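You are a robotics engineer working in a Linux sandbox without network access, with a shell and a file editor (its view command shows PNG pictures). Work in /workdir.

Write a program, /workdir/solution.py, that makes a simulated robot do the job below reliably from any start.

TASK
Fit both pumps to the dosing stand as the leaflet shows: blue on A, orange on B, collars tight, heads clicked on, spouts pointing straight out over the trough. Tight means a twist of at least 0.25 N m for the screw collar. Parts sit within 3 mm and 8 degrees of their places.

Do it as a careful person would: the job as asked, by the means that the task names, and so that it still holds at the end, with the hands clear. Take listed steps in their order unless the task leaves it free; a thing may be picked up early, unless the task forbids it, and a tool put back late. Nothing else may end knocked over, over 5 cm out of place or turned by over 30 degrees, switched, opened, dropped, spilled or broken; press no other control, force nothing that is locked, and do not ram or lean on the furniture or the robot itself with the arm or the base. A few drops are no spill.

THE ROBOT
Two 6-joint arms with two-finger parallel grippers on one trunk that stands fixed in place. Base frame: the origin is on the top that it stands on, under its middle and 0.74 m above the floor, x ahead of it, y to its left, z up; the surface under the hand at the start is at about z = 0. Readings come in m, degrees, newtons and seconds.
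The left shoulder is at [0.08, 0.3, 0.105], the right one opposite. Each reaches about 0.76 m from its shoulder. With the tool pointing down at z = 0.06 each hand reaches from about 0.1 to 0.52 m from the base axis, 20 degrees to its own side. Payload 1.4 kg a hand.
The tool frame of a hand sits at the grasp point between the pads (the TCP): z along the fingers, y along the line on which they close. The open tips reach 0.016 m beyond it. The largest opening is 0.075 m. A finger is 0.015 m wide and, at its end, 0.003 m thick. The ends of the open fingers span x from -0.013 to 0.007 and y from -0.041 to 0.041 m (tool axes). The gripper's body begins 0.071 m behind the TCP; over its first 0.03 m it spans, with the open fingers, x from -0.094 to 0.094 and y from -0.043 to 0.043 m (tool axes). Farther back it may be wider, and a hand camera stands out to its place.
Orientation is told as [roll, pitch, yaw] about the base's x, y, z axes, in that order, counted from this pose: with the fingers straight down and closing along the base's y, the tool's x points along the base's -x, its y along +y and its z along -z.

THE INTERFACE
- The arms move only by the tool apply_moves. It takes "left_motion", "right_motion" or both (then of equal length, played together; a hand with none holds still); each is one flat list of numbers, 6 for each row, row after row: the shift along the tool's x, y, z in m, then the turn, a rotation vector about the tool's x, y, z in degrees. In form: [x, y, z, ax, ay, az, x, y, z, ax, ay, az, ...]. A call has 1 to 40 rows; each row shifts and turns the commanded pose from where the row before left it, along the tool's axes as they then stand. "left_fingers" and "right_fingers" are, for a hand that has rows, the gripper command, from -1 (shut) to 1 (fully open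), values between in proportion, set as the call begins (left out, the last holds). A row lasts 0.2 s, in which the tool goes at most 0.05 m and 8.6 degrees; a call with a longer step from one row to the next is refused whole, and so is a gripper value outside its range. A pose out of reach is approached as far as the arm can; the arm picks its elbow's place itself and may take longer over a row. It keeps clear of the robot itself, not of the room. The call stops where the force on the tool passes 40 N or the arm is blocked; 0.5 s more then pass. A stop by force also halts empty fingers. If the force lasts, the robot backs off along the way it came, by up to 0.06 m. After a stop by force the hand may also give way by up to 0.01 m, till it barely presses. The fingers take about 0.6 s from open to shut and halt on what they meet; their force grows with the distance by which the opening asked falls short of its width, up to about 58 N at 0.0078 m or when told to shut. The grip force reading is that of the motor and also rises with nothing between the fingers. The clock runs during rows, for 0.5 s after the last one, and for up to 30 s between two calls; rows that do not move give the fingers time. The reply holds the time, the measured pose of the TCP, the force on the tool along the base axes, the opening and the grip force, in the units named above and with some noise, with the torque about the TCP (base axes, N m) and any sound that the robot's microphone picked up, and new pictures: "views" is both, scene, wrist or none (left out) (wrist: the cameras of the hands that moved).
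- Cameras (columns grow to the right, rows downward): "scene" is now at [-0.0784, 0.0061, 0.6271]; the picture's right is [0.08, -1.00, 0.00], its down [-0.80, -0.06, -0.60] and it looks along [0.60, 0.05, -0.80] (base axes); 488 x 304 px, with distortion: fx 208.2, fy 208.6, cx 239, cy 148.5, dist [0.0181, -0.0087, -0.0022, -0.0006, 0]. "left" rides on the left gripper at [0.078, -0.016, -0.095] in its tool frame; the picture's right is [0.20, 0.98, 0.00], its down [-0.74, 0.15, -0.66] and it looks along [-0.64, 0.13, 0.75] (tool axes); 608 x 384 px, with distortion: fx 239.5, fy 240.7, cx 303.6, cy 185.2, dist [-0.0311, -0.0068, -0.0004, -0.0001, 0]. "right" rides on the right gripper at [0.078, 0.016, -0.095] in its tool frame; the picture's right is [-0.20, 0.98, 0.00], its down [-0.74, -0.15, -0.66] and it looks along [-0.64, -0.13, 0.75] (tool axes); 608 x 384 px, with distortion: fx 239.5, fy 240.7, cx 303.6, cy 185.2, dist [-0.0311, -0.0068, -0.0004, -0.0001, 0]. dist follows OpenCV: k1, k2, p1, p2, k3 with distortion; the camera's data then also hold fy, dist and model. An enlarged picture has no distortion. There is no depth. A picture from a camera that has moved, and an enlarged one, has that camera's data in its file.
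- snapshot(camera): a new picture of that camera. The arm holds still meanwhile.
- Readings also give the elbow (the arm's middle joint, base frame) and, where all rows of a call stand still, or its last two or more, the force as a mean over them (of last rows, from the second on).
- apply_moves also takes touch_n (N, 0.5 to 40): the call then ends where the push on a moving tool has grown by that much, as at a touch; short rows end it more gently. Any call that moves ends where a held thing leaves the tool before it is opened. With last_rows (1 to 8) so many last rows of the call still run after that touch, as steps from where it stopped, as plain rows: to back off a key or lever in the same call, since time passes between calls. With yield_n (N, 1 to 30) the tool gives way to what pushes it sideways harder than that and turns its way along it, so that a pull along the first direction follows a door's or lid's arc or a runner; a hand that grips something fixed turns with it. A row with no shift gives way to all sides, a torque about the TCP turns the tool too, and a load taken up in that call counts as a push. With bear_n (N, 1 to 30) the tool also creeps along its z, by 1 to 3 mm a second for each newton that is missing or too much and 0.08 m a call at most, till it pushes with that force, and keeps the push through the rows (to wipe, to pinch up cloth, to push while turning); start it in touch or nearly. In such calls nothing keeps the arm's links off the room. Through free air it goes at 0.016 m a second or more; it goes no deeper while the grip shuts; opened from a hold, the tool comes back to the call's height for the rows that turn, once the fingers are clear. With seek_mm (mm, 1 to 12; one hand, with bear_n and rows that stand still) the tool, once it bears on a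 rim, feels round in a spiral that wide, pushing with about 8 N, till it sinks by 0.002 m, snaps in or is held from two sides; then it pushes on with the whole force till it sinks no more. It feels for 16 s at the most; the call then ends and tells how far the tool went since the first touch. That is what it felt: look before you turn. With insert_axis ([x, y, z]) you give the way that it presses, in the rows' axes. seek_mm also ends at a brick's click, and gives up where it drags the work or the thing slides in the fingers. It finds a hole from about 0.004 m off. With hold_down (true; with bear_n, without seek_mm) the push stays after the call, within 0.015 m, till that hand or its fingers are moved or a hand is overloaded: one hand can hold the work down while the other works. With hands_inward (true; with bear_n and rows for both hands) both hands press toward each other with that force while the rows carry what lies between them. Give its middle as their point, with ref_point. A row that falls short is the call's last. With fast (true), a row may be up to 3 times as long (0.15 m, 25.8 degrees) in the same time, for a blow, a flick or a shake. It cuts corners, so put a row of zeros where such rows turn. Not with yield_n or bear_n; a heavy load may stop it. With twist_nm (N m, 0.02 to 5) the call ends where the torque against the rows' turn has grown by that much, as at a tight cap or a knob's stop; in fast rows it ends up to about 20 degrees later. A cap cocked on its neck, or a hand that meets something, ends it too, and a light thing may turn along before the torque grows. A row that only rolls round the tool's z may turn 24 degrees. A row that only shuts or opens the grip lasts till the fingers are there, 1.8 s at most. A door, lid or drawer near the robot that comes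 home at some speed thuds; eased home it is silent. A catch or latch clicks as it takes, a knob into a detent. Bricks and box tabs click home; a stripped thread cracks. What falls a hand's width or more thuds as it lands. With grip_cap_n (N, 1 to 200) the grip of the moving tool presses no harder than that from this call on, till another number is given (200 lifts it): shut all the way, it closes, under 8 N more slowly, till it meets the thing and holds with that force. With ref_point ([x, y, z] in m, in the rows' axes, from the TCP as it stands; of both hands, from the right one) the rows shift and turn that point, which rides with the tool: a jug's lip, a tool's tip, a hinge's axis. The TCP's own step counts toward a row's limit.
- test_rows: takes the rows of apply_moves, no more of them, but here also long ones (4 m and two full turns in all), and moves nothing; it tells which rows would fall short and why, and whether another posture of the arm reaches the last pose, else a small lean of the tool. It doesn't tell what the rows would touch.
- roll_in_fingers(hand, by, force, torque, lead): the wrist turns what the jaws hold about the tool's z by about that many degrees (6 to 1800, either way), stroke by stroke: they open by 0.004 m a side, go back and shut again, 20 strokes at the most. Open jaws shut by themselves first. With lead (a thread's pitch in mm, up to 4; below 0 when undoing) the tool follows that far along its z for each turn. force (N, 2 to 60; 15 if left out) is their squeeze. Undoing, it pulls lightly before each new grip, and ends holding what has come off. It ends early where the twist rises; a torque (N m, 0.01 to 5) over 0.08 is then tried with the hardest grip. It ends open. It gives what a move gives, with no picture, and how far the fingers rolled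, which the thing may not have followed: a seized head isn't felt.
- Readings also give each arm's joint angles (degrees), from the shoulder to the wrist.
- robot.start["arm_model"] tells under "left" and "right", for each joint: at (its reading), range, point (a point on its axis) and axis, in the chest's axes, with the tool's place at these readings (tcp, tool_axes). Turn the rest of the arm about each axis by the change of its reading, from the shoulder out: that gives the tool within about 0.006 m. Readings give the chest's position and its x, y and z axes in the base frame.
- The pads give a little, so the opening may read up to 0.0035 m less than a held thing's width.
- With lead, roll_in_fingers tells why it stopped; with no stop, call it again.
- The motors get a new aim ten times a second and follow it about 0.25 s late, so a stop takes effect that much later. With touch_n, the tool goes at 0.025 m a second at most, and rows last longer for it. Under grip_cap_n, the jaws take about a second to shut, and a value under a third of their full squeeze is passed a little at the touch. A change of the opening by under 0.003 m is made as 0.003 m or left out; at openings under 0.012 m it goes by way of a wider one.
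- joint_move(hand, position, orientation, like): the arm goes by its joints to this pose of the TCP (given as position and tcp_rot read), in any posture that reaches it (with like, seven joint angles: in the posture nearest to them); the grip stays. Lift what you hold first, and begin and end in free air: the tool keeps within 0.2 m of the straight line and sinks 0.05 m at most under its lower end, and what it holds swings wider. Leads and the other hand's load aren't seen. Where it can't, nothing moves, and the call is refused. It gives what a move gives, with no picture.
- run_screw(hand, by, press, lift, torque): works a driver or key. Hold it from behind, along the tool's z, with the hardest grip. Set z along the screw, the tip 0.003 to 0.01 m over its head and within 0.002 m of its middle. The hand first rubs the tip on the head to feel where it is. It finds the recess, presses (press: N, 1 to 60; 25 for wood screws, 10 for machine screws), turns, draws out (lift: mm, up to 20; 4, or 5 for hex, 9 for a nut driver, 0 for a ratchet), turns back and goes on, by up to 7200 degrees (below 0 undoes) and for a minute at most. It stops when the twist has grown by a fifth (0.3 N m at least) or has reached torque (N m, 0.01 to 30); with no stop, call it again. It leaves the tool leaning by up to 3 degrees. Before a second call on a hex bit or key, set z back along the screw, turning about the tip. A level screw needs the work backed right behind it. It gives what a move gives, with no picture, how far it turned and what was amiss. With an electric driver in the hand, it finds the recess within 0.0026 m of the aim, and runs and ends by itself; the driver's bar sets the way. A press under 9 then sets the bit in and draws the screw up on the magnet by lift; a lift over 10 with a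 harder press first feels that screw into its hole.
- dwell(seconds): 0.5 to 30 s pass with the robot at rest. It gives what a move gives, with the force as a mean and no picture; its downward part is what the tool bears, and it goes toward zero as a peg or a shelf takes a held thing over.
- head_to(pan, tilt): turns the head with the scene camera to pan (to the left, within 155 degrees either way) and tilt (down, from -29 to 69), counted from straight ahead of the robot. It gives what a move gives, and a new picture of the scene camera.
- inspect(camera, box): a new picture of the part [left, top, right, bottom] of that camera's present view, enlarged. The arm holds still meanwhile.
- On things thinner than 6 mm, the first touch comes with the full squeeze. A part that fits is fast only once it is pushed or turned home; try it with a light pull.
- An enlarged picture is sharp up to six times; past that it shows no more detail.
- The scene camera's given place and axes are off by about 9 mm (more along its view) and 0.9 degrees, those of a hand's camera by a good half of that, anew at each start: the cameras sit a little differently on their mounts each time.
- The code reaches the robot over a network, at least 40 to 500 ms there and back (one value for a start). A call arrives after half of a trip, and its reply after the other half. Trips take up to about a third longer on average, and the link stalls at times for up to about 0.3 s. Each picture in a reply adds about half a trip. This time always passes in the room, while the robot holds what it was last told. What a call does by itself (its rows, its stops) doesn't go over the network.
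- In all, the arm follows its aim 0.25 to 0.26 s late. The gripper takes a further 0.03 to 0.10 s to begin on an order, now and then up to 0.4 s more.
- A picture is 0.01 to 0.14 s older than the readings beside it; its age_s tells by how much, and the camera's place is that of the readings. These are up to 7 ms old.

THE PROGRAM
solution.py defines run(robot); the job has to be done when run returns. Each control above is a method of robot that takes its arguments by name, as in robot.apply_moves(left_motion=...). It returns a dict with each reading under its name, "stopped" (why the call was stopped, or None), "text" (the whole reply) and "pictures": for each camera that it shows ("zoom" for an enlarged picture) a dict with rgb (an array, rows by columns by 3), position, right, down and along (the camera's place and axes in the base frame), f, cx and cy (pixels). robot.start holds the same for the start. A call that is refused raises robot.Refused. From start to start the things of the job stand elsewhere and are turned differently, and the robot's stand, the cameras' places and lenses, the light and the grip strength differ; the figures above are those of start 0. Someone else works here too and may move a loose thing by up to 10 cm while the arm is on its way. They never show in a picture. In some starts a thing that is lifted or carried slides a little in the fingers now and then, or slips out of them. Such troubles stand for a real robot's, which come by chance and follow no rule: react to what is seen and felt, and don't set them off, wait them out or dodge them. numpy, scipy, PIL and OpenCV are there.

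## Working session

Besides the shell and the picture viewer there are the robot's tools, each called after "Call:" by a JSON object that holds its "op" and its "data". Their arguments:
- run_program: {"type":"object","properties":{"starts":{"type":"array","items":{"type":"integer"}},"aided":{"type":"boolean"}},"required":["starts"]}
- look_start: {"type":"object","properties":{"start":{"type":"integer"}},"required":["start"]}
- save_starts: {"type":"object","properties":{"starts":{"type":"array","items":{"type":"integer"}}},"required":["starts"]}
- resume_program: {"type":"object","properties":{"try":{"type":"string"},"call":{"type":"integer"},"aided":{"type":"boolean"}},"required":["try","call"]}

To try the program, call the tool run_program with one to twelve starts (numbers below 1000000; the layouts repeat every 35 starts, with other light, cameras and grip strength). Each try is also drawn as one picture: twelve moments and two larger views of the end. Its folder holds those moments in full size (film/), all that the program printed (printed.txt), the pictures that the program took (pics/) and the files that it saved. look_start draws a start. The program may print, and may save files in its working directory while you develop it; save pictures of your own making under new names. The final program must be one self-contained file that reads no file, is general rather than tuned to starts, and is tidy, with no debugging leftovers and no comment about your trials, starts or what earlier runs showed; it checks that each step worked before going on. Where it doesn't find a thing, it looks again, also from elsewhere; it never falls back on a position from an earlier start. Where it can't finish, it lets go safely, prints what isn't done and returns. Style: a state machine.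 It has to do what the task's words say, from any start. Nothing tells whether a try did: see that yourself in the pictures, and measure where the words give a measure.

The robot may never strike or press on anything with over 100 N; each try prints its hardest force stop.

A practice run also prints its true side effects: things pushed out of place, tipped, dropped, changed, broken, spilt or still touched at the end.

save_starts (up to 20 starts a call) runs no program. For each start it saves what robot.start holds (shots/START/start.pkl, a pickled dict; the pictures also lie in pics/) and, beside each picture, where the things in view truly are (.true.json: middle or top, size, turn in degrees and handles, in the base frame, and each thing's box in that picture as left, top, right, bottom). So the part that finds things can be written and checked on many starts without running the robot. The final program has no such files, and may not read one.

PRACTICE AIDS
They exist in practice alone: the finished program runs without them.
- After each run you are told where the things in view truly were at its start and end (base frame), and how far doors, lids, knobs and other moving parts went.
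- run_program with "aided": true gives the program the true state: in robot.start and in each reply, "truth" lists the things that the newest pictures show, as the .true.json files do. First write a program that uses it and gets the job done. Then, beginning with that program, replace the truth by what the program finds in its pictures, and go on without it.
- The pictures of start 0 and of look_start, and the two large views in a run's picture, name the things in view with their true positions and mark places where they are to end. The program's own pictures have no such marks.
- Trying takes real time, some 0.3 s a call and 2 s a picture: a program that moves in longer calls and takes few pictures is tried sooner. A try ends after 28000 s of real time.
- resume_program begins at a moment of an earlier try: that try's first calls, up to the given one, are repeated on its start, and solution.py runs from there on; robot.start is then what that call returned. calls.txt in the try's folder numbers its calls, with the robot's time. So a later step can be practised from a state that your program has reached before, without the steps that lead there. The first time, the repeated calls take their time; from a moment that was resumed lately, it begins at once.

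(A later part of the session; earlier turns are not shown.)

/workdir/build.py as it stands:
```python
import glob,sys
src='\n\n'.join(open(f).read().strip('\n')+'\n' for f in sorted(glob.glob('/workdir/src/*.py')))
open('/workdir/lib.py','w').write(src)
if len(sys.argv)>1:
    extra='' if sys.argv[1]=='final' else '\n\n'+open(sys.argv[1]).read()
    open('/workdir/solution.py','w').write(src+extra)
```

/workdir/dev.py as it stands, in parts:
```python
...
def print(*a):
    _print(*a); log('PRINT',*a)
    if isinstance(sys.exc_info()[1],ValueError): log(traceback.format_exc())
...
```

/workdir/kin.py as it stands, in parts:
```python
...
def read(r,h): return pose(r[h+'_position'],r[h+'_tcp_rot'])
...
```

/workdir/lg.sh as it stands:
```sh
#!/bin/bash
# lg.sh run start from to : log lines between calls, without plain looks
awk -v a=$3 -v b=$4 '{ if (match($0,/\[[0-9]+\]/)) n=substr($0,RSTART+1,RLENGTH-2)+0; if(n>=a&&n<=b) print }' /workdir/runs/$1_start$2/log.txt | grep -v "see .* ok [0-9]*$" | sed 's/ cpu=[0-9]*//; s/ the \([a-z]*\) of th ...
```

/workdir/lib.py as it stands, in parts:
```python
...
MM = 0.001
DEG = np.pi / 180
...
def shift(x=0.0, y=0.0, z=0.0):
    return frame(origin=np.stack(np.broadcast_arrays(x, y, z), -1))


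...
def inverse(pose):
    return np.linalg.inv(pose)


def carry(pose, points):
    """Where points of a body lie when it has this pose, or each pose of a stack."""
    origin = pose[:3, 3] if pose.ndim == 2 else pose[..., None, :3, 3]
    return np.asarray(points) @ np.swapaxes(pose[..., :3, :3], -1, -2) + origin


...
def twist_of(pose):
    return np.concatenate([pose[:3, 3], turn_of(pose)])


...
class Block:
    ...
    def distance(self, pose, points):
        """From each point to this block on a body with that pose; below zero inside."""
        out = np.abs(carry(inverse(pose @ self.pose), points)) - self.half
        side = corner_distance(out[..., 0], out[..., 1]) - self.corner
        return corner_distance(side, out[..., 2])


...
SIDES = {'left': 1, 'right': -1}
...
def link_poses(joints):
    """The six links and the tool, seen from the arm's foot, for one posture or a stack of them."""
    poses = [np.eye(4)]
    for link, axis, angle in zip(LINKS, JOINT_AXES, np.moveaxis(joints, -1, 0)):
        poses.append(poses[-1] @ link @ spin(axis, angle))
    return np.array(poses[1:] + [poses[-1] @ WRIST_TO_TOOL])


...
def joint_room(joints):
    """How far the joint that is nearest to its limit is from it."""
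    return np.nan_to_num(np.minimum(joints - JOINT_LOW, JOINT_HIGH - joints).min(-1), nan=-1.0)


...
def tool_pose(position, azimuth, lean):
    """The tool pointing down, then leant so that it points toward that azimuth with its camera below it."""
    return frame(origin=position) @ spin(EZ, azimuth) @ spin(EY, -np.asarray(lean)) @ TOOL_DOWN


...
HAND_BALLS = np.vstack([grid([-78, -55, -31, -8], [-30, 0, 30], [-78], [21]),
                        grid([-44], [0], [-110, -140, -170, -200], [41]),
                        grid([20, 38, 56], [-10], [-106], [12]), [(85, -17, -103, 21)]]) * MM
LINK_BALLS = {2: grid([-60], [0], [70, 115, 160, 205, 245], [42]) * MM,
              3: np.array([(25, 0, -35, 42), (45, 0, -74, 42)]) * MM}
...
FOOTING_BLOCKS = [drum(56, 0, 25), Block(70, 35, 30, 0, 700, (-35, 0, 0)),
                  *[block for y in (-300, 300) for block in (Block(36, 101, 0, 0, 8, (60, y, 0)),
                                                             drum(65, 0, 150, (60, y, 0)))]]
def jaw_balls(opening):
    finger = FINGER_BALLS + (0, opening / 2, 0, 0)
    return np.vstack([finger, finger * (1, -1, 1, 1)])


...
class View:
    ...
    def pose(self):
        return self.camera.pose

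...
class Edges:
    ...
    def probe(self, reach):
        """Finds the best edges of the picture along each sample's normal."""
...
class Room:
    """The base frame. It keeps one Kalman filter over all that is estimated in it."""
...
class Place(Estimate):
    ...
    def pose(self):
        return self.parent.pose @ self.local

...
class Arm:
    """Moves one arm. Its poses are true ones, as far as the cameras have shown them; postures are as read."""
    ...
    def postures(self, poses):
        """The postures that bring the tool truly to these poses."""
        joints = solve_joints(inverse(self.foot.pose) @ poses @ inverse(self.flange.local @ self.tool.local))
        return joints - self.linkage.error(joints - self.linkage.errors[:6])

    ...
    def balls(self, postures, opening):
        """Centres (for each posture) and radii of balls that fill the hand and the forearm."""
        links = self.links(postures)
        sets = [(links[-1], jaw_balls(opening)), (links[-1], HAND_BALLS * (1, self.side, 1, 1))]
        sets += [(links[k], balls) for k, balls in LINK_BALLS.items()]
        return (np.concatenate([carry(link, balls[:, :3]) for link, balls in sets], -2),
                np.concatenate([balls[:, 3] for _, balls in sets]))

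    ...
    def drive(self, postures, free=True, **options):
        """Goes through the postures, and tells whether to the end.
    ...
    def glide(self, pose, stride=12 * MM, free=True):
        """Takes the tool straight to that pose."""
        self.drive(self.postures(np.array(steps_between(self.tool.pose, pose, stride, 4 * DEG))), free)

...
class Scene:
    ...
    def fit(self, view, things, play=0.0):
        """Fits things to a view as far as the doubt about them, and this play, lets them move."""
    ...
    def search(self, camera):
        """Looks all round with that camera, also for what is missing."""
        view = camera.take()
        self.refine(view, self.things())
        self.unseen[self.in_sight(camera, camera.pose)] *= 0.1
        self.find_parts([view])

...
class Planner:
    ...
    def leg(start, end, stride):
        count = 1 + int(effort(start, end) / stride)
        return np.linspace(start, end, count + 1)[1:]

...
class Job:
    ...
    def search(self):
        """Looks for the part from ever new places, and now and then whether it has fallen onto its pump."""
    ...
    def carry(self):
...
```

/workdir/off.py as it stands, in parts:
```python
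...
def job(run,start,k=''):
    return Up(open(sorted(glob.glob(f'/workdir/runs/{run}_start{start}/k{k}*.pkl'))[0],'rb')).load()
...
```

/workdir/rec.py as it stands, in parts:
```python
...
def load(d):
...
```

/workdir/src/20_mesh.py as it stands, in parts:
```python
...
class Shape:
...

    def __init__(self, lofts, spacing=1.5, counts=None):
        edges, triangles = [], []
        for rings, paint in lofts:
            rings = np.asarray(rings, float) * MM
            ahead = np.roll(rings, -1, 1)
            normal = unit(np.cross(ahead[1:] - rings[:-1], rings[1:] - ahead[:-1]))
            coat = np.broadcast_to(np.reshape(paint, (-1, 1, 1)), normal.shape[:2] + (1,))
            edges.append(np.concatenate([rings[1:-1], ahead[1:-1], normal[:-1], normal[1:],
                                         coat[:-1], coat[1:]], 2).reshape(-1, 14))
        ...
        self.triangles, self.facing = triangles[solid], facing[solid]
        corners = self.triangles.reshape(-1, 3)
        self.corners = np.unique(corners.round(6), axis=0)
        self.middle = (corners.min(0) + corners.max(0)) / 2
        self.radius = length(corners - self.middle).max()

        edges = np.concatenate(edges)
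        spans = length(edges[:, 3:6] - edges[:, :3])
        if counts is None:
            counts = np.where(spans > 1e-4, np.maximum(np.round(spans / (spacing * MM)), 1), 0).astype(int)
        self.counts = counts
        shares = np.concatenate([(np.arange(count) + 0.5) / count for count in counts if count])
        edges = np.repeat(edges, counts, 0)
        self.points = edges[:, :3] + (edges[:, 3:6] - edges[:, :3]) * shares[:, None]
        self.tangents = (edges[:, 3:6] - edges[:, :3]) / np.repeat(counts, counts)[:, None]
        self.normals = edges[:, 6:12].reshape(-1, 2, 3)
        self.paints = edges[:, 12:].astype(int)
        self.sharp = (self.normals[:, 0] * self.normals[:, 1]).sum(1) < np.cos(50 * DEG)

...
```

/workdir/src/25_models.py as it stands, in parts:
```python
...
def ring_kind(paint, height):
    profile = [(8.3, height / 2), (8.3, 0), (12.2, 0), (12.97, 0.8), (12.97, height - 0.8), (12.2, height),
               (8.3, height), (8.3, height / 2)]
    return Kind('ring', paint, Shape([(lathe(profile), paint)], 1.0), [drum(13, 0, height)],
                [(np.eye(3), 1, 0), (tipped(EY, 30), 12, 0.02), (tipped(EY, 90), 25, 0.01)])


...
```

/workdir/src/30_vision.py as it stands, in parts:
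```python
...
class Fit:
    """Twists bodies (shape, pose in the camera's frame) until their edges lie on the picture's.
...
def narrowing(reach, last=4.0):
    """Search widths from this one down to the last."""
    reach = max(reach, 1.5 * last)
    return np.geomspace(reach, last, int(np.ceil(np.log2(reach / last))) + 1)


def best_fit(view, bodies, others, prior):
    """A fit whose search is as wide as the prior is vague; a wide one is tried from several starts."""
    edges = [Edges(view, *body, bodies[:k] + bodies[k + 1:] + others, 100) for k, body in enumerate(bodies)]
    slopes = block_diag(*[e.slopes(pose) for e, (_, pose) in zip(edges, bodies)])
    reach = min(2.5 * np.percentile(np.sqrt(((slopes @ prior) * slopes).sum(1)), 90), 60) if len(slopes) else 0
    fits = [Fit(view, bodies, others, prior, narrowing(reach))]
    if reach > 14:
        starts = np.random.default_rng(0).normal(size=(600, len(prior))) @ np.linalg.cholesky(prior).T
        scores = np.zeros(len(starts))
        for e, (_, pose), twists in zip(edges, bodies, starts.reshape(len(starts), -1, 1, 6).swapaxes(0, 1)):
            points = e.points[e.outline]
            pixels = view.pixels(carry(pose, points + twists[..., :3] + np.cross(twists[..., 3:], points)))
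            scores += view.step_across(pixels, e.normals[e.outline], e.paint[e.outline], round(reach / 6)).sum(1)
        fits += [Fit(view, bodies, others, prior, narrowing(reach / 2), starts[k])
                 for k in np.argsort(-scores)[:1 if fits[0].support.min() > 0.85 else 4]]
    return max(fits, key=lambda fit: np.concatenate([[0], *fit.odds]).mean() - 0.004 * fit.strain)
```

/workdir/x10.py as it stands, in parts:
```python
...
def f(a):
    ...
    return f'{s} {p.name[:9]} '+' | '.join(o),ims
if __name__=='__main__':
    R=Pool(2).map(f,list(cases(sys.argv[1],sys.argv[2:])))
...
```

View /workdir/v/a.png

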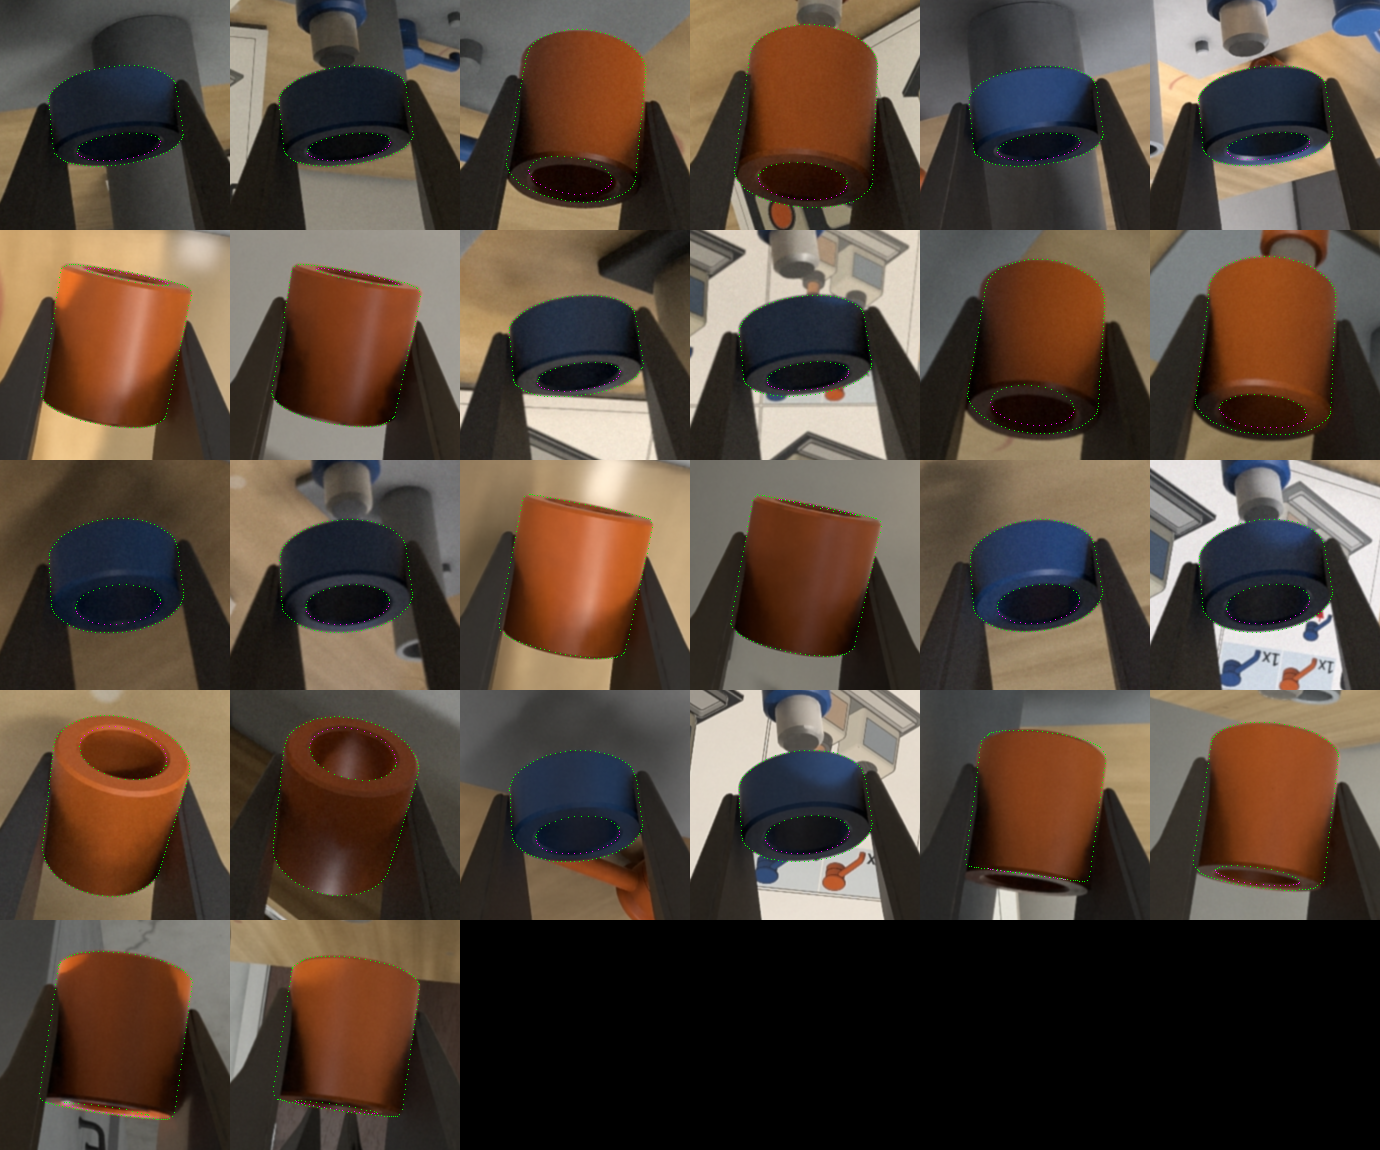

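```bash
cd /workdir && cp -r src src_old3 && python3 - <<'E'
import re
p='src/30_vision.py'; s=open(p).read()
s=s.replace('''    """A fit whose search is as wide as the prior is vague; a wide one is tried from several starts."""''','''    """A fit whose search is as wide as the prior is vague; a wide one is also tried narrow, and from other starts."""''')
s=s.replace('''    if reach > 14:
        starts''','''    if reach > 14:
        fits.append(Fit(view, bodies, others, prior, narrowing(8)))
        starts''')
s=s.replace('''    return max(fits, key=lambda fit: np.concatenate([[0], *fit.odds]).mean() - 0.004 * fit.strain)''','''    return max(fits, key=lambda fit: (np.concatenate(fit.odds) - 0.2).sum() / (len(slopes) + 1) - 0.004 * fit.strain)''')
open(p,'w').write(s)
E
python3 build.py dev.py; python3 x10.py 021 ring | grep orange; echo; sed -i 's/np.cos(50 \* DEG)/np.cos(40 * DEG)/' src/20_mesh.py; python3 build.py dev.py; python3 x10.py 021 ring
```

```text
1 orange ri [ 1.4  0.1 -1.  -0.1] s0.94 n147 | [ 1.5  0.  -1.1 -0.1] s0.97 n151
10 orange ri [-0.   0.2 -0.2  0.8] s0.97 n127 | [-0.2  0.1  0.1  1. ] s1.00 n126
11 orange ri [-1.7  0.4  2.1 -2. ] s0.67 n150 | [-1.2  0.3  0.4  3.2] s0.82 n136
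15 orange ri [ 1.6  0.2 -1.4 -0. ] s0.98 n131 | [ 2.6  0.  -2.5 -2.5] s0.98 n135
4 orange ri [-0.3  0.  -1.2  5.6] s0.88 n139 | [-0.3  0.  -1.3  5.5] s0.88 n138
5 orange ri [-2.   0.6  3.3  9.2] s0.94 n117 | [-1.3  0.2 -0.  -2.3] s0.90 n132
5 orange ri [-0.8  0.  -1.2  3.1] s0.92 n141 | [-0.3 -0.2 -2.2  5.5] s0.97 n139

1 blue ring [ 0.2  0.  -2.   1.7] s0.95 n219 | [ 0.1  0.  -1.9  1.5] s0.96 n219
1 orange ri [ 1.5  0.  -1.3  0.9] s0.91 n246 | [ 1.5  0.  -1.3  0.8] s0.92 n246
10 blue ring [-1.4  0.1 -0.2  1.4] s0.94 n224 | [-1.4  0.1 -0.2  1.4] s0.92 n224
10 orange ri [ 0.6  0.1 -0.9 -0.3] s0.89 n226 | [ 1.6 -0.2 -2.2 -2.7] s0.85 n240
11 blue ring [-1.5  0.1 -0.4  0.1] s0.96 n225 | [-1.5  0.  -0.3  0.2] s0.96 n225
11 orange ri [-1.1  0.2  0.3  3.3] s0.86 n232 | [ 0.2  0.1 -2.4  0.4] s0.92 n240
15 blue ring [ 1.1  0.  -2.1  1.4] s0.88 n226 | [ 1.1  0.  -2.   1.2] s0.96 n227
15 orange ri [ 3.  -0.1 -3.1 -3. ] s0.88 n240 | [ 2.9 -0.1 -2.9 -3.1] s0.85 n240
4 blue ring [-0.9  0.1 -0.   0. ] s0.94 n220 | [-0.9  0.2 -0.   0.1] s0.93 n220
4 orange ri [-0.2  0.  -1.4  4.3] s0.83 n230 | [-0.2  0.  -1.5  4.2] s0.86 n230
5 blue ring [-0.3  0.1 -0.6  1.4] s0.89 n222 | [-0.3  0.1 -0.6  1.3] s0.91 n222
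5 orange ri [-0.6  0.  -1.3  0.3] s0.89 n232 | [-0.6 -0.  -1.3 -0.1] s0.86 n233
5 orange ri [-0.1 -0.3 -2.7  6.1] s0.83 n229 | [-0.4 -0.1 -1.8  4.5] s0.89 n226
```

View /workdir/v/a.png

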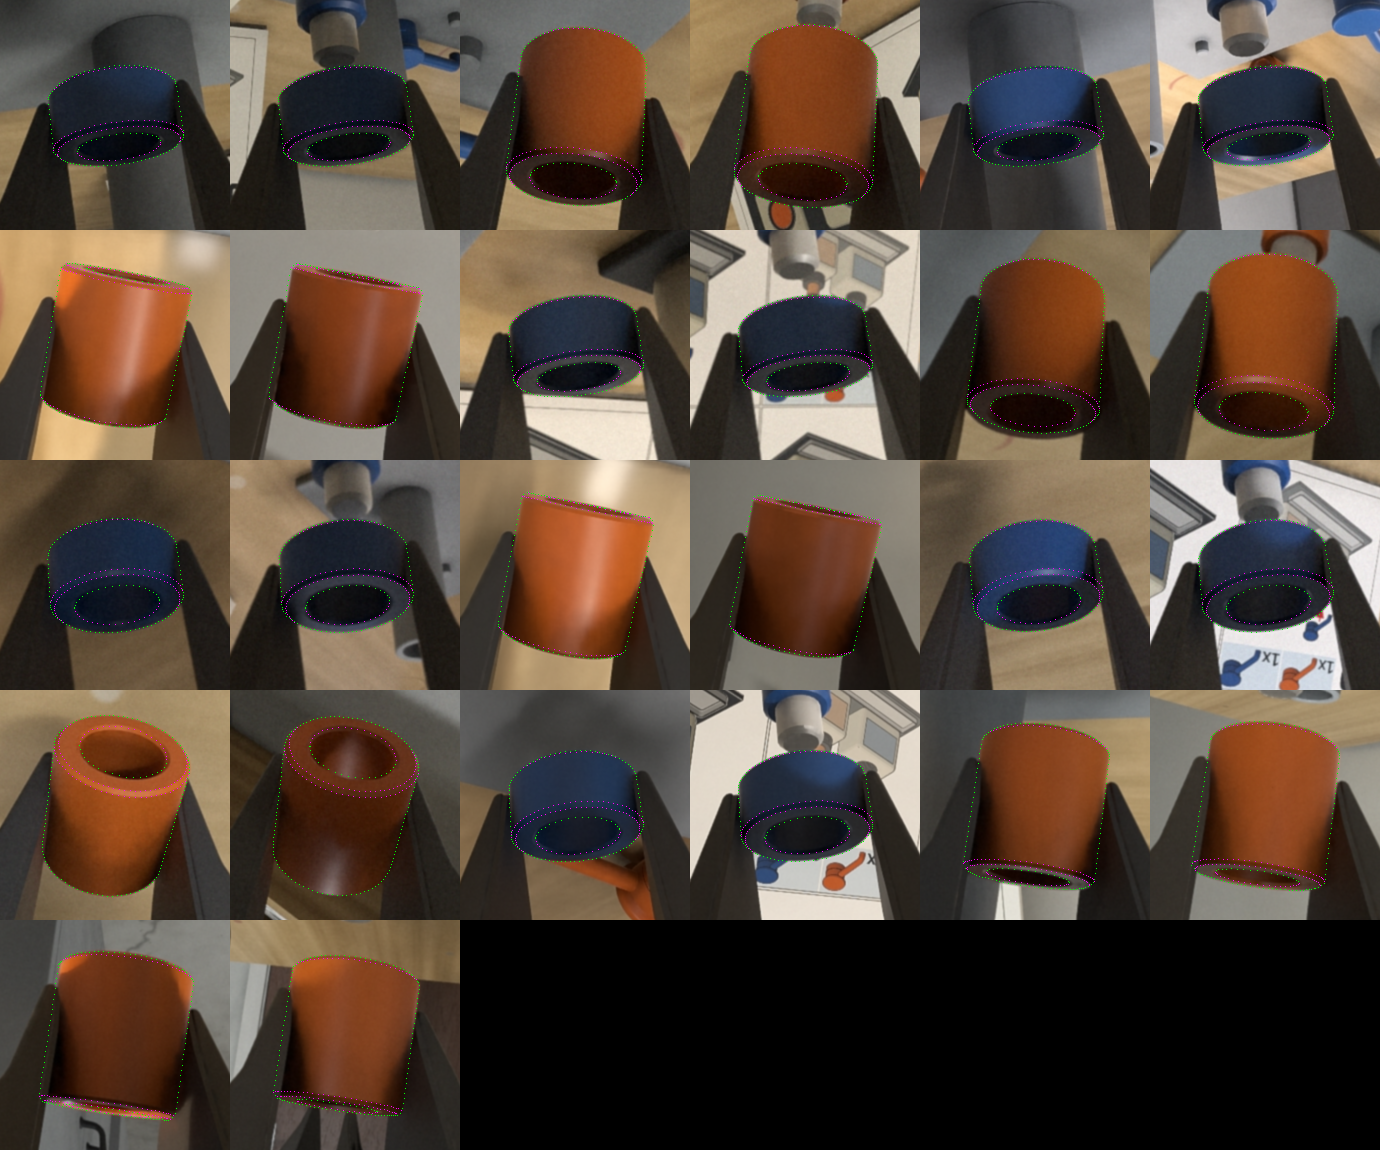

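```bash
cd /workdir && sed -i 's/np.cos(40 \* DEG)/np.cos(50 * DEG)/' src/20_mesh.py && python3 - <<'E'
p='src/25_models.py'; s=open(p).read()
s=s.replace("(12.2, 0), (12.97, 0.8), (12.97, height - 0.8), (12.2, height),","(12.27, 0), (12.97, 0.87), (12.97, height - 0.87), (12.27, height),")
open(p,'w').write(s)
p='src/20_mesh.py'; s=open(p).read()
s=s.replace("spacing=1.5, counts=None","spacing=1.5").replace('''        if counts is None:
            counts =''','''        counts =''').replace("        self.counts = counts\n","")
open(p,'w').write(s)
E
python3 build.py dev.py; python3 x10.py 021 ring; python3 x10.py 021 head collar
```

```text
1 blue ring [-0.2 -0.  -1.5  1.5] s0.95 n159 | [-0.4 -0.  -1.3  1.3] s0.97 n156
1 orange ri [ 1.4  0.  -1.1  0.8] s0.91 n190 | [ 1.4  0.  -1.1  0.8] s0.92 n192
10 blue ring [-1.7  0.1  0.2  1.3] s0.94 n156 | [-1.8  0.   0.3  1.2] s0.96 n159
10 orange ri [ 0.3  0.1 -0.6 -0. ] s0.98 n164 | [ 0.2  0.1 -0.4 -0. ] s0.99 n163
11 blue ring [-2.   0.   0.2 -0. ] s0.97 n162 | [-2.1  0.   0.4 -0. ] s0.97 n165
11 orange ri [-1.3  0.3  0.4  3.3] s0.85 n176 | [ 0.1  0.1 -2.3  0.5] s0.94 n186
15 blue ring [ 0.9 -0.  -1.8  1.5] s0.87 n172 | [ 0.8 -0.1 -1.7  0.9] s0.95 n171
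15 orange ri [ 1.8  0.2 -1.6 -0.6] s0.97 n166 | [ 1.6  0.2 -1.4 -0.5] s0.99 n165
4 blue ring [-1.1  0.1  0.2  0. ] s0.92 n167 | [-1.1  0.1  0.3 -0.1] s0.93 n165
4 orange ri [-0.3  0.  -1.3  7.1] s0.81 n192 | [-0.3  0.  -1.4  7. ] s0.84 n191
5 blue ring [-0.6  0.1 -0.2  1.3] s0.88 n163 | [-0.6  0.  -0.3  1.1] s0.90 n163
5 orange ri [-1.9  0.6  3.1  9. ] s0.89 n148 | [-0.8  0.  -1.1 -0.2] s0.93 n173
5 orange ri [-0.5 -0.1 -2.   4.9] s0.93 n170 | [-0.6 -0.1 -1.6  4.5] s0.94 n169
1 collar [-0.2  0.1 -0.9 -0.7] s0.84 n244 | [-0.2  0.1 -0.9 -0.8] s0.80 n243
1 collar [ 0.7  0.1 -0.6 -0.6] s0.86 n257 | [ 0.7  0.1 -0.5 -0.6] s0.85 n261
1 blue head [ 0.6 -0.   0.1 -0.5] s0.94 n213 | [ 0.7 -0.   0.1 -0.7] s0.97 n212
1 orange he [0.9 0.4 0.2 0.9] s0.89 n256 | [1.  0.3 0.1 0.7] s0.87 n255
10 collar [ 1.7  0.  -0.4 -0.2] s0.82 n254 | [ 1.7  0.1 -0.4 -0.2] s0.85 n243
10 collar [ 1.6  0.1 -0.9 -1. ] s0.88 n249 | [ 1.6  0.  -0.7 -1. ] s0.83 n247
10 blue head [ 1.9  0.1 -0.8 -1.2] s0.95 n197 | [ 2.   0.1 -0.9 -1.1] s0.92 n194
10 orange he [ 0.8  0.1  0.6 -1.1] s0.88 n257 | [ 0.9  0.1  0.4 -1.1] s0.90 n259
11 collar [ 1.   0.1 -0.4  0.1] s0.81 n246 | [ 1.   0.1 -0.5  0.2] s0.85 n243
11 collar [-0.8  0.  -0.7 -0.2] s0.81 n248 | [-0.8  0.1 -0.5 -0.2] s0.81 n248
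11 blue head [-0.8  0.1 -1.   0.7] s0.90 n254 | [-1.   0.1 -0.5  0.3] s0.89 n255
11 orange he [ 1.   0.2 -0.9 -0.8] s0.92 n153 | [ 0.8  0.1 -0.8 -0.6] s0.97 n154
15 collar [ 1.   0.1 -1.4  0.4] s0.78 n255 | [ 1.1  0.1 -1.4  0.6] s0.82 n255
15 collar [-2.5  0.  -1.5 -0.1] s0.79 n257 | [-2.6  0.  -1.4 -0.1] s0.78 n257
15 blue head [-1.4  0.1  0.6  0.2] s0.92 n256 | [-1.3  0.   0.5  0.3] s0.93 n256
15 orange he [ 0.3  0.1 -0.3 -0.1] s0.95 n233 | [ 0.3  0.1 -0.1 -0.9] s0.95 n231
4 collar [0.5 0.1 0.7 0.2] s0.87 n244 | [0.6 0.1 0.6 0.3] s0.89 n244
4 collar [-0.1  0.1 -1.3 -0.7] s0.84 n241 | [-0.2  0.1 -1.3 -0.7] s0.88 n241
4 blue head [ 0.1 -0.2 -0.3  0.4] s0.91 n259 | [ 0.3 -0.1 -0.4  0.1] s0.81 n261
4 orange he [-1.  -0.1 -0.8 -0.7] s0.92 n233 | [-0.9  0.1 -1.  -0.4] s0.94 n232
5 collar [-0.5  0.1 -0.7 -0.1] s0.84 n257 | [-0.5  0.1 -0.7 -0.1] s0.85 n258
5 collar [-0.9  0.1 -1.3 -0.2] s0.84 n255 | [-0.9  0.1 -1.3 -0.2] s0.87 n238
5 blue head [ 1.3 -0.1 -0.2  0.2] s0.81 n259 | [ 1.4 -0.1 -0.4  1.2] s0.83 n260
5 orange he [-0.5  0.1 -1.4  0.2] s0.87 n209 | [-0.6  0.  -1.1 -0.5] s0.90 n212
8 collar [ 0.2 -0.  -1.5 -0. ] s0.83 n258 | [ 0.2  0.  -1.5 -0. ] s0.83 n258
8 collar [ 0.3  0.  -1.6 -0.4] s0.83 n242 | [ 0.3 -0.  -1.6 -0.3] s0.81 n241
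```

```bash
cd /workdir && cat > x11.py <<'E'
from x10 import *
import lib
_F=lib.Fit
class F(_F):
    def __init__(s,view,bodies,others,prior,reaches,start=None):
        super().__init__(view,bodies,others,prior,reaches,start); print(reaches,s.twists/np.repeat([MM,DEG],3),'n',len(s.odds[0]),'mean %.2f sum %.1f strain %.1f'%(s.odds[0].mean(),(s.odds[0]-.2).sum(),s.strain))
lib.Fit=F
for a in [('021',5,455),('021',11,398)]: print(f(a)[0])
E
python3 x11.py
```

```text
[39.81 22.41 12.62  7.1   4.  ] [-1.49  1.51 -1.37 -7.05 -6.34 -0.05] n 147 mean 0.57 sum 55.0 strain 3.1
[8. 4.] [-1.62  1.7   0.44  0.74  0.84 -0.05] n 154 mean 0.54 sum 51.6 strain 1.1
[19.91 11.66  6.83  4.  ] [-1.49  1.49 -1.38 -7.05 -6.34 -0.05] n 148 mean 0.57 sum 55.2 strain 3.1
[40.3  22.62 12.7   7.13  4.  ] [-1.53  1.78 -1.37 -7.   -5.88 -0.  ] n 149 mean 0.55 sum 52.4 strain 2.8
[8. 4.] [-1.38  1.56  0.76  1.55  1.47 -0.03] n 154 mean 0.59 sum 59.4 strain 0.8
[20.15 11.76  6.86  4.  ] [-0.06 -0.02  1.38  0.2   0.17 -0.01] n 173 mean 0.60 sum 69.8 strain 0.5
5 orange ri [-1.9  0.6  3.1  9. ] s0.89 n148 | [-0.8  0.  -1.1 -0.2] s0.93 n173
[39.84 22.43 12.62  7.11  4.  ] [-0.21  0.6  -0.07 -2.03 -3.15 -0.02] n 176 mean 0.54 sum 59.7 strain 1.3
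[8. 4.] [-1.18  1.81 -0.86 -0.   -1.52 -0.02] n 181 mean 0.44 sum 43.1 strain 1.4
[19.92 11.67  6.83  4.  ] [-0.21  0.6  -0.06 -2.04 -3.16 -0.02] n 175 mean 0.54 sum 59.6 strain 1.3
[19.92 11.67  6.83  4.  ] [-0.21  0.6  -0.06 -2.03 -3.15 -0.02] n 176 mean 0.54 sum 59.7 strain 1.3
[19.92 11.67  6.83  4.  ] [-0.21  0.61 -0.06 -2.02 -3.16 -0.01] n 175 mean 0.54 sum 59.4 strain 1.3
[19.92 11.67  6.83  4.  ] [-0.21  0.6  -0.06 -2.02 -3.15 -0.01] n 175 mean 0.54 sum 59.5 strain 1.3
[40.7  22.79 12.76  7.14  4.  ] [ 1.05 -1.07  2.28  0.41 -1.58 -0.04] n 186 mean 0.54 sum 63.3 strain 1.2
[8. 4.] [-1.32  1.84 -0.89 -0.19 -1.1  -0.05] n 180 mean 0.43 sum 41.8 strain 1.3
[20.35 11.83  6.88  4.  ] [-0.17  0.58  0.01 -1.94 -3.19  0.01] n 176 mean 0.52 sum 56.1 strain 1.3
11 orange ri [-1.3  0.3  0.4  3.3] s0.85 n176 | [ 0.1  0.1 -2.3  0.5] s0.94 n186
```

```bash
cd /workdir && python3 - <<'E'
p='src/30_vision.py'; s=open(p).read()
s=s.replace("        fits.append(Fit(view, bodies, others, prior, narrowing(8)))\n","")
s=s.replace(''' else 4]]
''',''' else 4]]
        fits += [Fit(view, bodies, others, prior, narrowing(9), start / 2) for start in starts[:10 // len(bodies) ** 2]]
''')
s=s.replace("a wide one is also tried narrow, and from other starts.","a wide one is tried from several starts.")
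s=s.replace("/ (len(slopes) + 1) - 0.004 * fit.strain)","/ (len(slopes) + 1) - 0.01 * fit.strain)")
open(p,'w').write(s)
E
python3 build.py dev.py; time python3 x10.py 021 ring barrel
```

```text
1 blue barr [-0.3  0.2 -1.5 -0. ] s0.95 n246 | [-0.3  0.2 -1.6 -0.2] s0.94 n245
1 orange ba [0.2 0.  0.4 0.3] s0.96 n272 | [-0.2  0.   0.9  0.3] s0.94 n264
1 blue ring [-0.2 -0.  -1.5  1.5] s0.95 n159 | [-0.3 -0.  -1.4  1.3] s0.96 n159
1 orange ri [ 1.4  0.  -1.1  0.8] s0.92 n191 | [ 1.4  0.  -1.1  0.8] s0.92 n192
10 blue barr [ 0.1  0.1 -0.3  0.5] s0.81 n213 | [ 0.5  0.1 -0.9  0.8] s0.76 n213
10 orange ba [ 1.2 -0.1  0.7 -0.1] s0.88 n263 | [ 1.2  0.1  0.6 -0.1] s0.88 n269
10 blue ring [-1.7  0.1  0.2  1.3] s0.91 n164 | [-1.8  0.   0.3  1.2] s0.94 n161
10 orange ri [ 0.3  0.1 -0.6  0. ] s0.98 n163 | [ 0.2  0.1 -0.4  0. ] s0.99 n163
11 blue barr [ 1.3  0.2 -0.9  1.2] s0.95 n212 | [ 1.   0.2 -0.3  1.3] s0.83 n213
11 orange ba [-0.4  0.   0.3  0.5] s0.95 n241 | [-0.5  0.1  0.2 -0.1] s0.92 n262
11 blue ring [-1.9  0.   0.1 -0.1] s0.98 n166 | [-2.  -0.   0.3  0. ] s0.99 n163
11 orange ri [-1.3  0.3  0.4  3.3] s0.85 n176 | [ 0.1  0.1 -2.3  0.4] s0.92 n190
15 blue barr [-0.6  0.1  0.1  0.1] s0.95 n248 | [-0.6  0.2 -0.1 -0.1] s0.90 n246
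15 orange ba [-0.8  0.1 -0.1 -0.2] s0.97 n241 | [-1.   0.   0.6 -0.3] s0.90 n238
15 blue ring [ 1.  -0.  -1.9  1.5] s0.84 n171 | [ 0.8 -0.1 -1.7  1. ] s0.95 n171
15 orange ri [ 1.8  0.2 -1.5 -0.5] s0.98 n165 | [ 1.6  0.2 -1.4 -0.5] s0.99 n165
4 blue barr [-1.9  0.1 -1.6 -0.1] s0.95 n239 | [-1.9  0.1 -1.6 -0.2] s0.93 n239
4 orange ba [0.9 0.1 3.3 0.6] s0.99 n229 | [0.7 0.1 3.7 0.6] s0.87 n228
4 blue ring [-1.1  0.1  0.2 -0. ] s0.93 n167 | [-1.1  0.1  0.3 -0.2] s0.93 n166
4 orange ri [-0.3  0.  -1.3  4.2] s0.82 n190 | [-0.3  0.  -1.4  7. ] s0.84 n192
5 blue barr [-1.1  0.2 -0.   0.1] s0.94 n233 | [-1.   0.3  0.   0.7] s0.86 n198
5 orange ba [-1.  -0.  -0.5  0.1] s0.96 n242 | [-1.1  0.  -0.6 -0.3] s0.84 n255
5 blue ring [-0.6  0.  -0.2  1.3] s0.88 n163 | [-0.6  0.  -0.2  1.1] s0.88 n163
5 orange ri [-1.2  0.4 -0.  -1.1] s0.90 n154 | [-0.9  0.  -1.  -0.3] s0.92 n174
5 orange ri [-0.8  0.  -1.3  3.8] s0.94 n170 | [-0.6 -0.1 -1.6  4.4] s0.94 n169
8 blue barr [-0.7  0.2 -0.7 -0.4] s0.94 n210 | [-0.8  0.2 -0.4 -0. ] s0.90 n240
8 orange ba [ 0.6  0.2 -0.7  0.5] s0.80 n206 | [ 0.9  0.1 -1.   0.6] s0.84 n207
real	0m11.066s
user	0m16.461s
sys	0m0.749s
```

```bash
cd /workdir && ./lg.sh 020 15 600 614 170; ls runs/020_start15/k6*; python3 - <<'E'
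from off import *
j=job('020',15,'6'); a=j.arm; print(a.name,a.joints/DEG,a.tool.pose[:3,3]); print((a.mounting@link_poses(a.joints))[:,:3,3]*1000)
E
cat rec.py | head -30; cat build.py
```

```text
 [602] settle x8 tol 0.5 [0.6 0.2 1.8] F [1.9 -1.2 -1.5]
 [603] felt miss [-0.2 0.5 3.4] ps [0.5 0. 8.6 -0.6 -0.4 -0.2] w 28.6 F [1.9 -0.8 3.9]
 [606] see right f326 ok 8 orange barrel[1.4 0.9 -1.3 -0.1 0.6] collar[1.3 0.9 -1.2 -0.1 0.6] orange ring[1.4 0.9 -1.2 -0.1 0.6] blue head[3.3 1. -1. -0.2 0.5]
[607] t=936 PRESS orange head ps [0.2 -0.3 7.1 0.4 -0.8 -0.4] w 28.6 F [-0.1 -1.8 5.9]
push 13 ps [-0.5 -1.5 4.9 -1.4 -0.8 -0.7] w 28.6 F [-13.2 -11.1 10.5]
push 16 ps [-0.4 -1.4 4.7 -1.7 -1. -0.8] w 28.6 F [-7.6 -9.4 13.7]
push 19 ps [-0.7 -1.8 4.3 -2.1 -1.1 -0.8] w 28.6 F [-14.8 -11.9 14.4]
push 22 ps [0.1 -2.6 1.3 -2.4 -1. -0.7] w 28.6 F [-19.6 -13.9 18.3]
 [612] apply_moves {} right hand out of reach, approached as far as the arm can: row 2 (row 2: the arm would meet the robot's body; short by 0.004 m and 1.0 degrees) | he
push 25 ps [0.3 -2.7 -2.8 -1.9 -0.6 -0.4] w 28.6 F [-10.9 -15.1 15.8]
 [614] see right f335 ok 8 orange barrel[0.6 -0.3 1.1 -0.4 -0.8] collar[0.7 -0.5 1. -0.6 -0.9] orange ring[0.4 -0.3 1.1 -1. -0.8] blue head[-0.7 0.1 2.2 -0.5 -0.8]
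runs/020_start15/k607_press.pkl
runs/020_start15/k641_choose.pkl
right [ 71.88 -53.64 158.37  -1.55 -35.09  -7.37] [ 0.21 -0.09  0.17]
[[  60.   -300.      0.  ]
 [  66.22 -280.99  105.  ]
 [   0.1  -483.04  261.53]
 [  78.54 -243.34  257.23]
 [ 100.95 -174.87  240.34]
 [ 100.95 -174.87  240.34]
 [ 226.51  -83.72  166.06]]
import pickle,time
class Rec:
    """Development wrapper: logs every call and reply to log.pkl."""
    def __init__(s,robot):
        s._r=robot; s.start=robot.start; s.Refused=robot.Refused; s._f=open('log.pkl','wb'); s.n=0
        pickle.dump(('start',{},robot.start),s._f)
    def __getattr__(s,n):
        fn=getattr(s._r,n)
        def g(**k):
            t=time.time(); r=fn(**k); r['wall']=time.time()-t; s.n+=1
            pickle.dump((n,k,r),s._f); s._f.flush(); return r
        return g
def load(d):
    import glob
    d=sorted(glob.glob(f'/workdir/runs/{d}*'),key=len)[0]
    out=[]
    with open(d+'/log.pkl','rb') as f:
        while True:
            try: out.append(pickle.load(f))
            except Exception: break
    return out
import glob,sys
src='\n\n'.join(open(f).read().strip('\n')+'\n' for f in sorted(glob.glob('/workdir/src/*.py')))
open('/workdir/lib.py','w').write(src)
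if len(sys.argv)>1:
    extra='' if sys.argv[1]=='final' else '\n\n'+open(sys.argv[1]).read()
    open('/workdir/solution.py','w').write(src+extra)
```

```bash
cd /workdir && cat > probe.py <<'E'
import pickle,time,os
def run(robot):
    room=Room(); arms=[Arm(robot,room,n) for n in SIDES]
    seed=int(os.getcwd().split('start')[-1]); rng=np.random.default_rng(seed)
    arm,other=arms[::1 if seed%2==0 else -1]
    for a in arms: a.glide(tool_pose((0.36, 0.3 * a.side, 0.2), 0, 20 * DEG), 25 * MM)
    other.drive(Planner.leg(other.joints,other.postures(tool_pose((0.14, 0.56 * other.side, 0.2), 72 * DEG * other.side, 20 * DEG)),1.))
    out=[]; t0=time.time()
    while time.time()-t0<200:
        P=tool_pose((rng.uniform(.08,.34),rng.uniform(-.12,.45)*arm.side,rng.choice([.02,.04,rng.uniform(.02,.22)])),rng.uniform(-np.pi,np.pi),rng.uniform(-45,80)*DEG)
        q=arm.postures(P)
        if not joint_room(q)>DEG: continue
        c,r=arm.balls(q,.04)
        if (c[:,2]-r).min()<0.004 or min((b.distance(np.eye(4),c)-r).min() for b in FOOTING_BLOCKS)<-0.015: continue
        mid=np.array([q[0],-0.2,1.25,1.2,q[4],q[5]])
        Q=np.vstack([np.linspace(arm.joints,mid,9)[1:],mid+(q-mid)*(np.linspace(0,1,33)[1:,None]**.6)])
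        aims=list(arm.mounting@link_poses(Q)[-1]); rows=[]
        for b,a in zip([arm.aim,*aims],aims): rows+=(twist_of(inverse(b)@a)/(1,1,1,DEG,DEG,DEG)).round(7).tolist()
        try: t=robot.test_rows(**{arm.name+'_motion':rows})['text']
        except robot.Refused as e: t='REF '+str(e)
        out.append((arm.side,Q,t))
    pickle.dump(out,open('probe.pkl','wb')); print(len(out))
E
python3 build.py probe.py
```

```text
(no output)
```

Call:
{"op": "run_program", "data": {"starts": [0,1], "aided": true}}

```text
start 0: the program ran to its end; ended at 143 s after 536 calls; force stops 0; side effects: none; picture: runs/022_start0/film.png
truly, at the start (base frame, m): dosing stand middle [0.237, -0.02, 0.057], turned 2.0 degrees; blue pump barrel middle [0.485, 0.128, 0.014], turned -41.0 degrees; blue stroke ring middle [0.278, -0.339, 0.014], turned 139.0 degrees; orange pump barrel middle [0.409, -0.241, 0.022], turned 143.0 degrees; orange stroke ring middle [0.355, 0.351, 0.013], turned 5.0 degrees; screw collar middle [0.336, 0.135, 0.018], turned -13.0 degrees; blue pump head middle [0.223, 0.206, 0.017], turned -137.0 degrees; screw collar middle [0.26, -0.163, 0.016], turned 165.0 degrees; orange pump head middle [0.373, -0.311, 0.022], turned -89.0 degrees; second pump parts board middle [0.34, -0.265, 0.055], turned -90.0 degrees; first pump parts board middle [0.34, 0.225, 0.055], turned -90.0 degrees; pump leaflet middle [0.6, -0.085, 0.133], turned -86.0 degrees
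truly, at the end (base frame, m): dosing stand middle [0.237, -0.02, 0.057], turned 2.0 degrees; blue pump barrel middle [0.485, 0.128, 0.014], turned -41.0 degrees; blue stroke ring middle [0.278, -0.339, 0.014], turned 139.0 degrees; orange pump barrel middle [0.409, -0.241, 0.022], turned 143.0 degrees; orange stroke ring middle [0.355, 0.351, 0.013], turned 5.0 degrees; screw collar middle [0.336, 0.135, 0.018], turned -13.0 degrees; blue pump head middle [0.223, 0.206, 0.017], turned -137.0 degrees; screw collar middle [0.26, -0.163, 0.016], turned 165.0 degrees; orange pump head middle [0.373, -0.311, 0.022], turned -89.0 degrees; first pump parts board middle [0.34, 0.225, 0.055], turned -90.0 degrees; second pump parts board middle [0.34, -0.265, 0.055], turned -90.0 degrees
533

start 1: the program ran to its end; ended at 94 s after 732 calls; force stops 0; side effects: none; picture: runs/022_start1/film.png
truly, at the start (base frame, m): dosing stand middle [0.233, 0.037, 0.057], turned 0.0 degrees; blue pump barrel middle [0.288, 0.245, 0.022], turned 100.0 degrees; blue stroke ring middle [0.271, -0.185, 0.014], turned 48.0 degrees; orange pump barrel middle [0.339, -0.217, 0.022], turned -130.0 degrees; orange stroke ring middle [0.276, 0.327, 0.022], turned -133.0 degrees; screw collar middle [0.207, 0.198, 0.018], turned -47.0 degrees; blue pump head middle [0.386, 0.321, 0.022], turned 175.0 degrees; screw collar middle [0.217, -0.149, 0.018], turned 88.0 degrees; orange pump head middle [0.247, -0.338, 0.017], turned -10.0 degrees; first pump parts board middle [0.29, 0.275, 0.055], turned -90.0 degrees; second pump parts board middle [0.29, -0.216, 0.055], turned -91.0 degrees; pump leaflet middle [0.574, 0.032, 0.133], turned -76.0 degrees
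truly, at the end (base frame, m): dosing stand middle [0.233, 0.037, 0.057], turned 0.0 degrees; blue pump barrel middle [0.288, 0.245, 0.022], turned 100.0 degrees; blue stroke ring middle [0.271, -0.185, 0.014], turned 48.0 degrees; orange pump barrel middle [0.339, -0.217, 0.022], turned -130.0 degrees; orange stroke ring middle [0.276, 0.327, 0.022], turned -133.0 degrees; screw collar middle [0.207, 0.198, 0.018], turned -47.0 degrees; blue pump head middle [0.386, 0.321, 0.022], turned 175.0 degrees; screw collar middle [0.217, -0.149, 0.018], turned 88.0 degrees; orange pump head middle [0.247, -0.338, 0.017], turned -10.0 degrees; second pump parts board middle [0.29, -0.216, 0.055], turned -91.0 degrees; first pump parts board middle [0.29, 0.275, 0.055], turned -90.0 degrees; pump leaflet middle [0.574, 0.032, 0.133], turned -76.0 degrees
729
```

```bash
cd /workdir && python3 build.py dev.py; cat > x12.py <<'E'
from off import *
from collections import Counter
D=[x for s in (0,1) for x in pickle.load(open(f'runs/022_start{s}/probe.pkl','rb'))]
if __name__=='__main__':
  print(Counter(re.sub(r'[\d.]+(, [\d.]+)*','N',t)[:170] for _,_,t in D).most_common(8))
  print([t for _,_,t in D if 'body' in t][0][:600])
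E
python3 x12.py
```

```text
[('every row is in reach', 1156), ("right hand would fall short: row N (row N: the arm would meet the robot's body; short by N m and N degrees; no clear posture reaches the last pose from here; it does with", 41), ("left hand would fall short: row N (row N: the arm would meet the robot's body; short by N m and N degrees; no clear posture reaches the last pose from here; it does with ", 32), ("left hand would fall short: row N (row N: the arm would meet the robot's body; short by N m and N degrees; no clear posture reaches the last pose from here)", 12), ("right hand would fall short: row N (row N: the arm would meet the robot's body; short by N m and N degrees; no clear posture reaches the last pose from here)", 12), ("left hand would fall short: row N (row N: the arm would meet the robot's body; short by N m and N degrees; another posture of the arm reaches the last pose)", 5), ("right hand would fall short: row N (row N: the arm would meet the robot's body; short by N m and N degrees; another posture of the arm reaches the last pose)", 4)]
left hand would fall short: row 37, 38, 39, 40 (row 37: the arm would meet the robot's body; short by 0.004 m and 0.0 degrees; no clear posture reaches the last pose from here; it does with the tool turned by [-4.0, 13.0, -6.0] degrees about the base axes)
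```

```bash
cd /workdir && cat > x13.py <<'E'
from x12 import *
def balls(q,side):
    L=shift(.06,.3*side)@link_poses(q)
    sets=[(L[-1],jaw_balls(.075)),(L[-1],HAND_BALLS*(1,side,1,1))]+[(L[k],b) for k,b in LINK_BALLS.items()]
    return np.concatenate([carry(l,b[:,:3]) for l,b in sets],-2),np.concatenate([b[:,3] for _,b in sets])
bad=[];good=[]
for side,Q,t in D:
    if 'short' in t:
        k=int(re.search(r'\(row (\d+)',t)[1])-1; bad.append((side,Q[k])); 
    else: good.append((side,Q[-1]))
def feats(side,q):
    c,r=balls(q,side); d=[(b.distance(np.eye(4),c)-r) for b in FOOTING_BLOCKS]; d=d[:2]+(d[4:] if side>0 else d[2:4])
    return np.array([x.min()*1000 for x in d]),[int(x.argmin()) for x in d]
if __name__=='__main__':
  n=0
  for side,q in sorted(bad,key=lambda b:b[1][2]):
    f,i=feats(side,q)
    if f.min()>2: print(side,(q/DEG).round().astype(int),f.round().astype(int),i)
    else: n+=1
  print(n,'explained'); G=np.array([q for s,q in good if feats(s,q)[0].min()>3.5])/DEG; print(np.histogram(G[:,2],np.arange(140,176,3)))
E
python3 x13.py
```

```text
-1 [ 84  15 115  18 -36 -44] [  7   9 228 193] [109, 105, 109, 111]
1 [ 75  12 125  75  -4   4] [358 354  25  31] [2, 109, 1, 109]
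-1 [ 16 -25 131  81   0  -1] [221 215  84  21] [2, 44, 2, 47]
1 [-38   7 133  71 -15  22] [119 136  22  15] [47, 82, 1, 2]
1 [ 11 -62 133  76 -19 -27] [255 191 134   4] [47, 110, 47, 109]
1 [-45 -18 136  73   4 -17] [156 154  46  13] [83, 83, 45, 47]
-1 [ 91 -13 137  62  -5  37] [67  7 22 16] [83, 116, 2, 109]
1 [ 69 -30 138  69   3  50] [335 202  46   7] [109, 110, 2, 44]
-1 [-83 -25 139  64   1 -27] [324 223  34   9] [109, 110, 47, 109]
1 [ 82 -19 141  64  -9  46] [337 254  23  15] [37, 110, 0, 44]
-1 [ 47 -20 141  62   7 -55] [111  91  20  19] [2, 109, 47, 89]
-1 [-68 -36 142  63  -8 -35] [300 180  40   9] [109, 110, 47, 109]
1 [ 88  -4 142  65 -26  40] [327 321  32  14] [2, 110, 18, 44]
1 [-50 -16 142  66  14 -41] [148 154  46   5] [83, 105, 45, 82]
-1 [  63  -27  142   69  -11 -115] [92 42 22  5] [109, 109, 46, 83]
-1 [  0 -35 142  69  10 -98] [215 218  82   3] [47, 109, 45, 83]
1 [ 14 -30 142  65   0 -53] [284 219  55   5] [83, 110, 47, 89]
1 [-32 -35 144  68 -19 -86] [178 161  43   3] [83, 83, 45, 89]
1 [133  -3 144  60 -35  50] [330 293  31  31] [38, 110, 28, 44]
-1 [ 78 -36 144  66 -14 101] [113  86  83   3] [83, 116, 18, 38]
-1 [-115  -25  144   70   41  115] [338 227  30  21] [44, 110, 2, 42]
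1 [ 75 -34 144  69 -26 -93] [326 188  31   2] [82, 110, 47, 89]
1 [-16 -32 145  67  -3  96] [192 164  48   3] [109, 109, 2, 40]
-1 [ 17  -8 145  63  30 -48] [129 134  22  14] [2, 109, 45, 89]
1 [  3 -35 145  73 -45 -96] [194 187  63   2] [45, 83, 47, 89]
1 [ 39 -22 145  71  46 113] [332 238  31  14] [44, 110, 2, 44]
1 [-24 -23 146  61  -6  52] [153 123  24   3] [109, 109, 2, 44]
1 [  2 -32 146  61  -7 -57] [243 223  57   4] [83, 110, 47, 89]
1 [  9 -36 146  64  -3 102] [249 215  84   4] [37, 110, 6, 39]
-1 [ 41 -34 147  60  15  64] [147 134  27   6] [38, 38, 0, 44]
-1 [-107  -21  147   57   38  -71] [355 245  47  40] [83, 110, 83, 85]
-1 [ 38 -34 147  62  24  77] [155 137  21   6] [38, 38, 2, 44]
-1 [-62 -45 147  61 -21 -53] [304 147  36   6] [109, 110, 47, 101]
1 [ 67 -21 148  56 -27  79] [331 244  42  28] [37, 110, 38, 39]
-1 [-20  -7 149  60 -36  54] [308 275  26  15] [38, 110, 10, 42]
-1 [-16 -32 150  58 -16 100] [285 216  50   4] [38, 110, 3, 38]
1 [ 94 -35 150  63 -37 -92] [322 187  30   3] [89, 110, 54, 89]
1 [ 81 -26 151  53 -31  88] [339 223  42  23] [38, 110, 38, 38]
-1 [-76 -27 151  61  29 -74] [317 218  43   6] [88, 110, 83, 85]
-1 [-53 -36 152  59  39  87] [297 189  32   5] [35, 110, 109, 44]
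-1 [-95 -13 152  45  43 -81] [355 278  15  40] [83, 110, 83, 83]
-1 [ 83 -49 153  55 -55 -66] [120  98  37  17] [109, 116, 109, 101]
-1 [ 43 -44 156  29 -11 -14] [168 177  38   2] [109, 44, 109, 109]
-1 [ 94 -52 161  32 -43 -41] [88 85 16 16] [32, 116, 109, 104]
62 explained
(array([44, 32, 28, 20, 20, 10,  4,  4,  2,  2,  0]), array([140, 143, 146, 149, 152, 155, 158, 161, 164, 167, 170, 173]))
```

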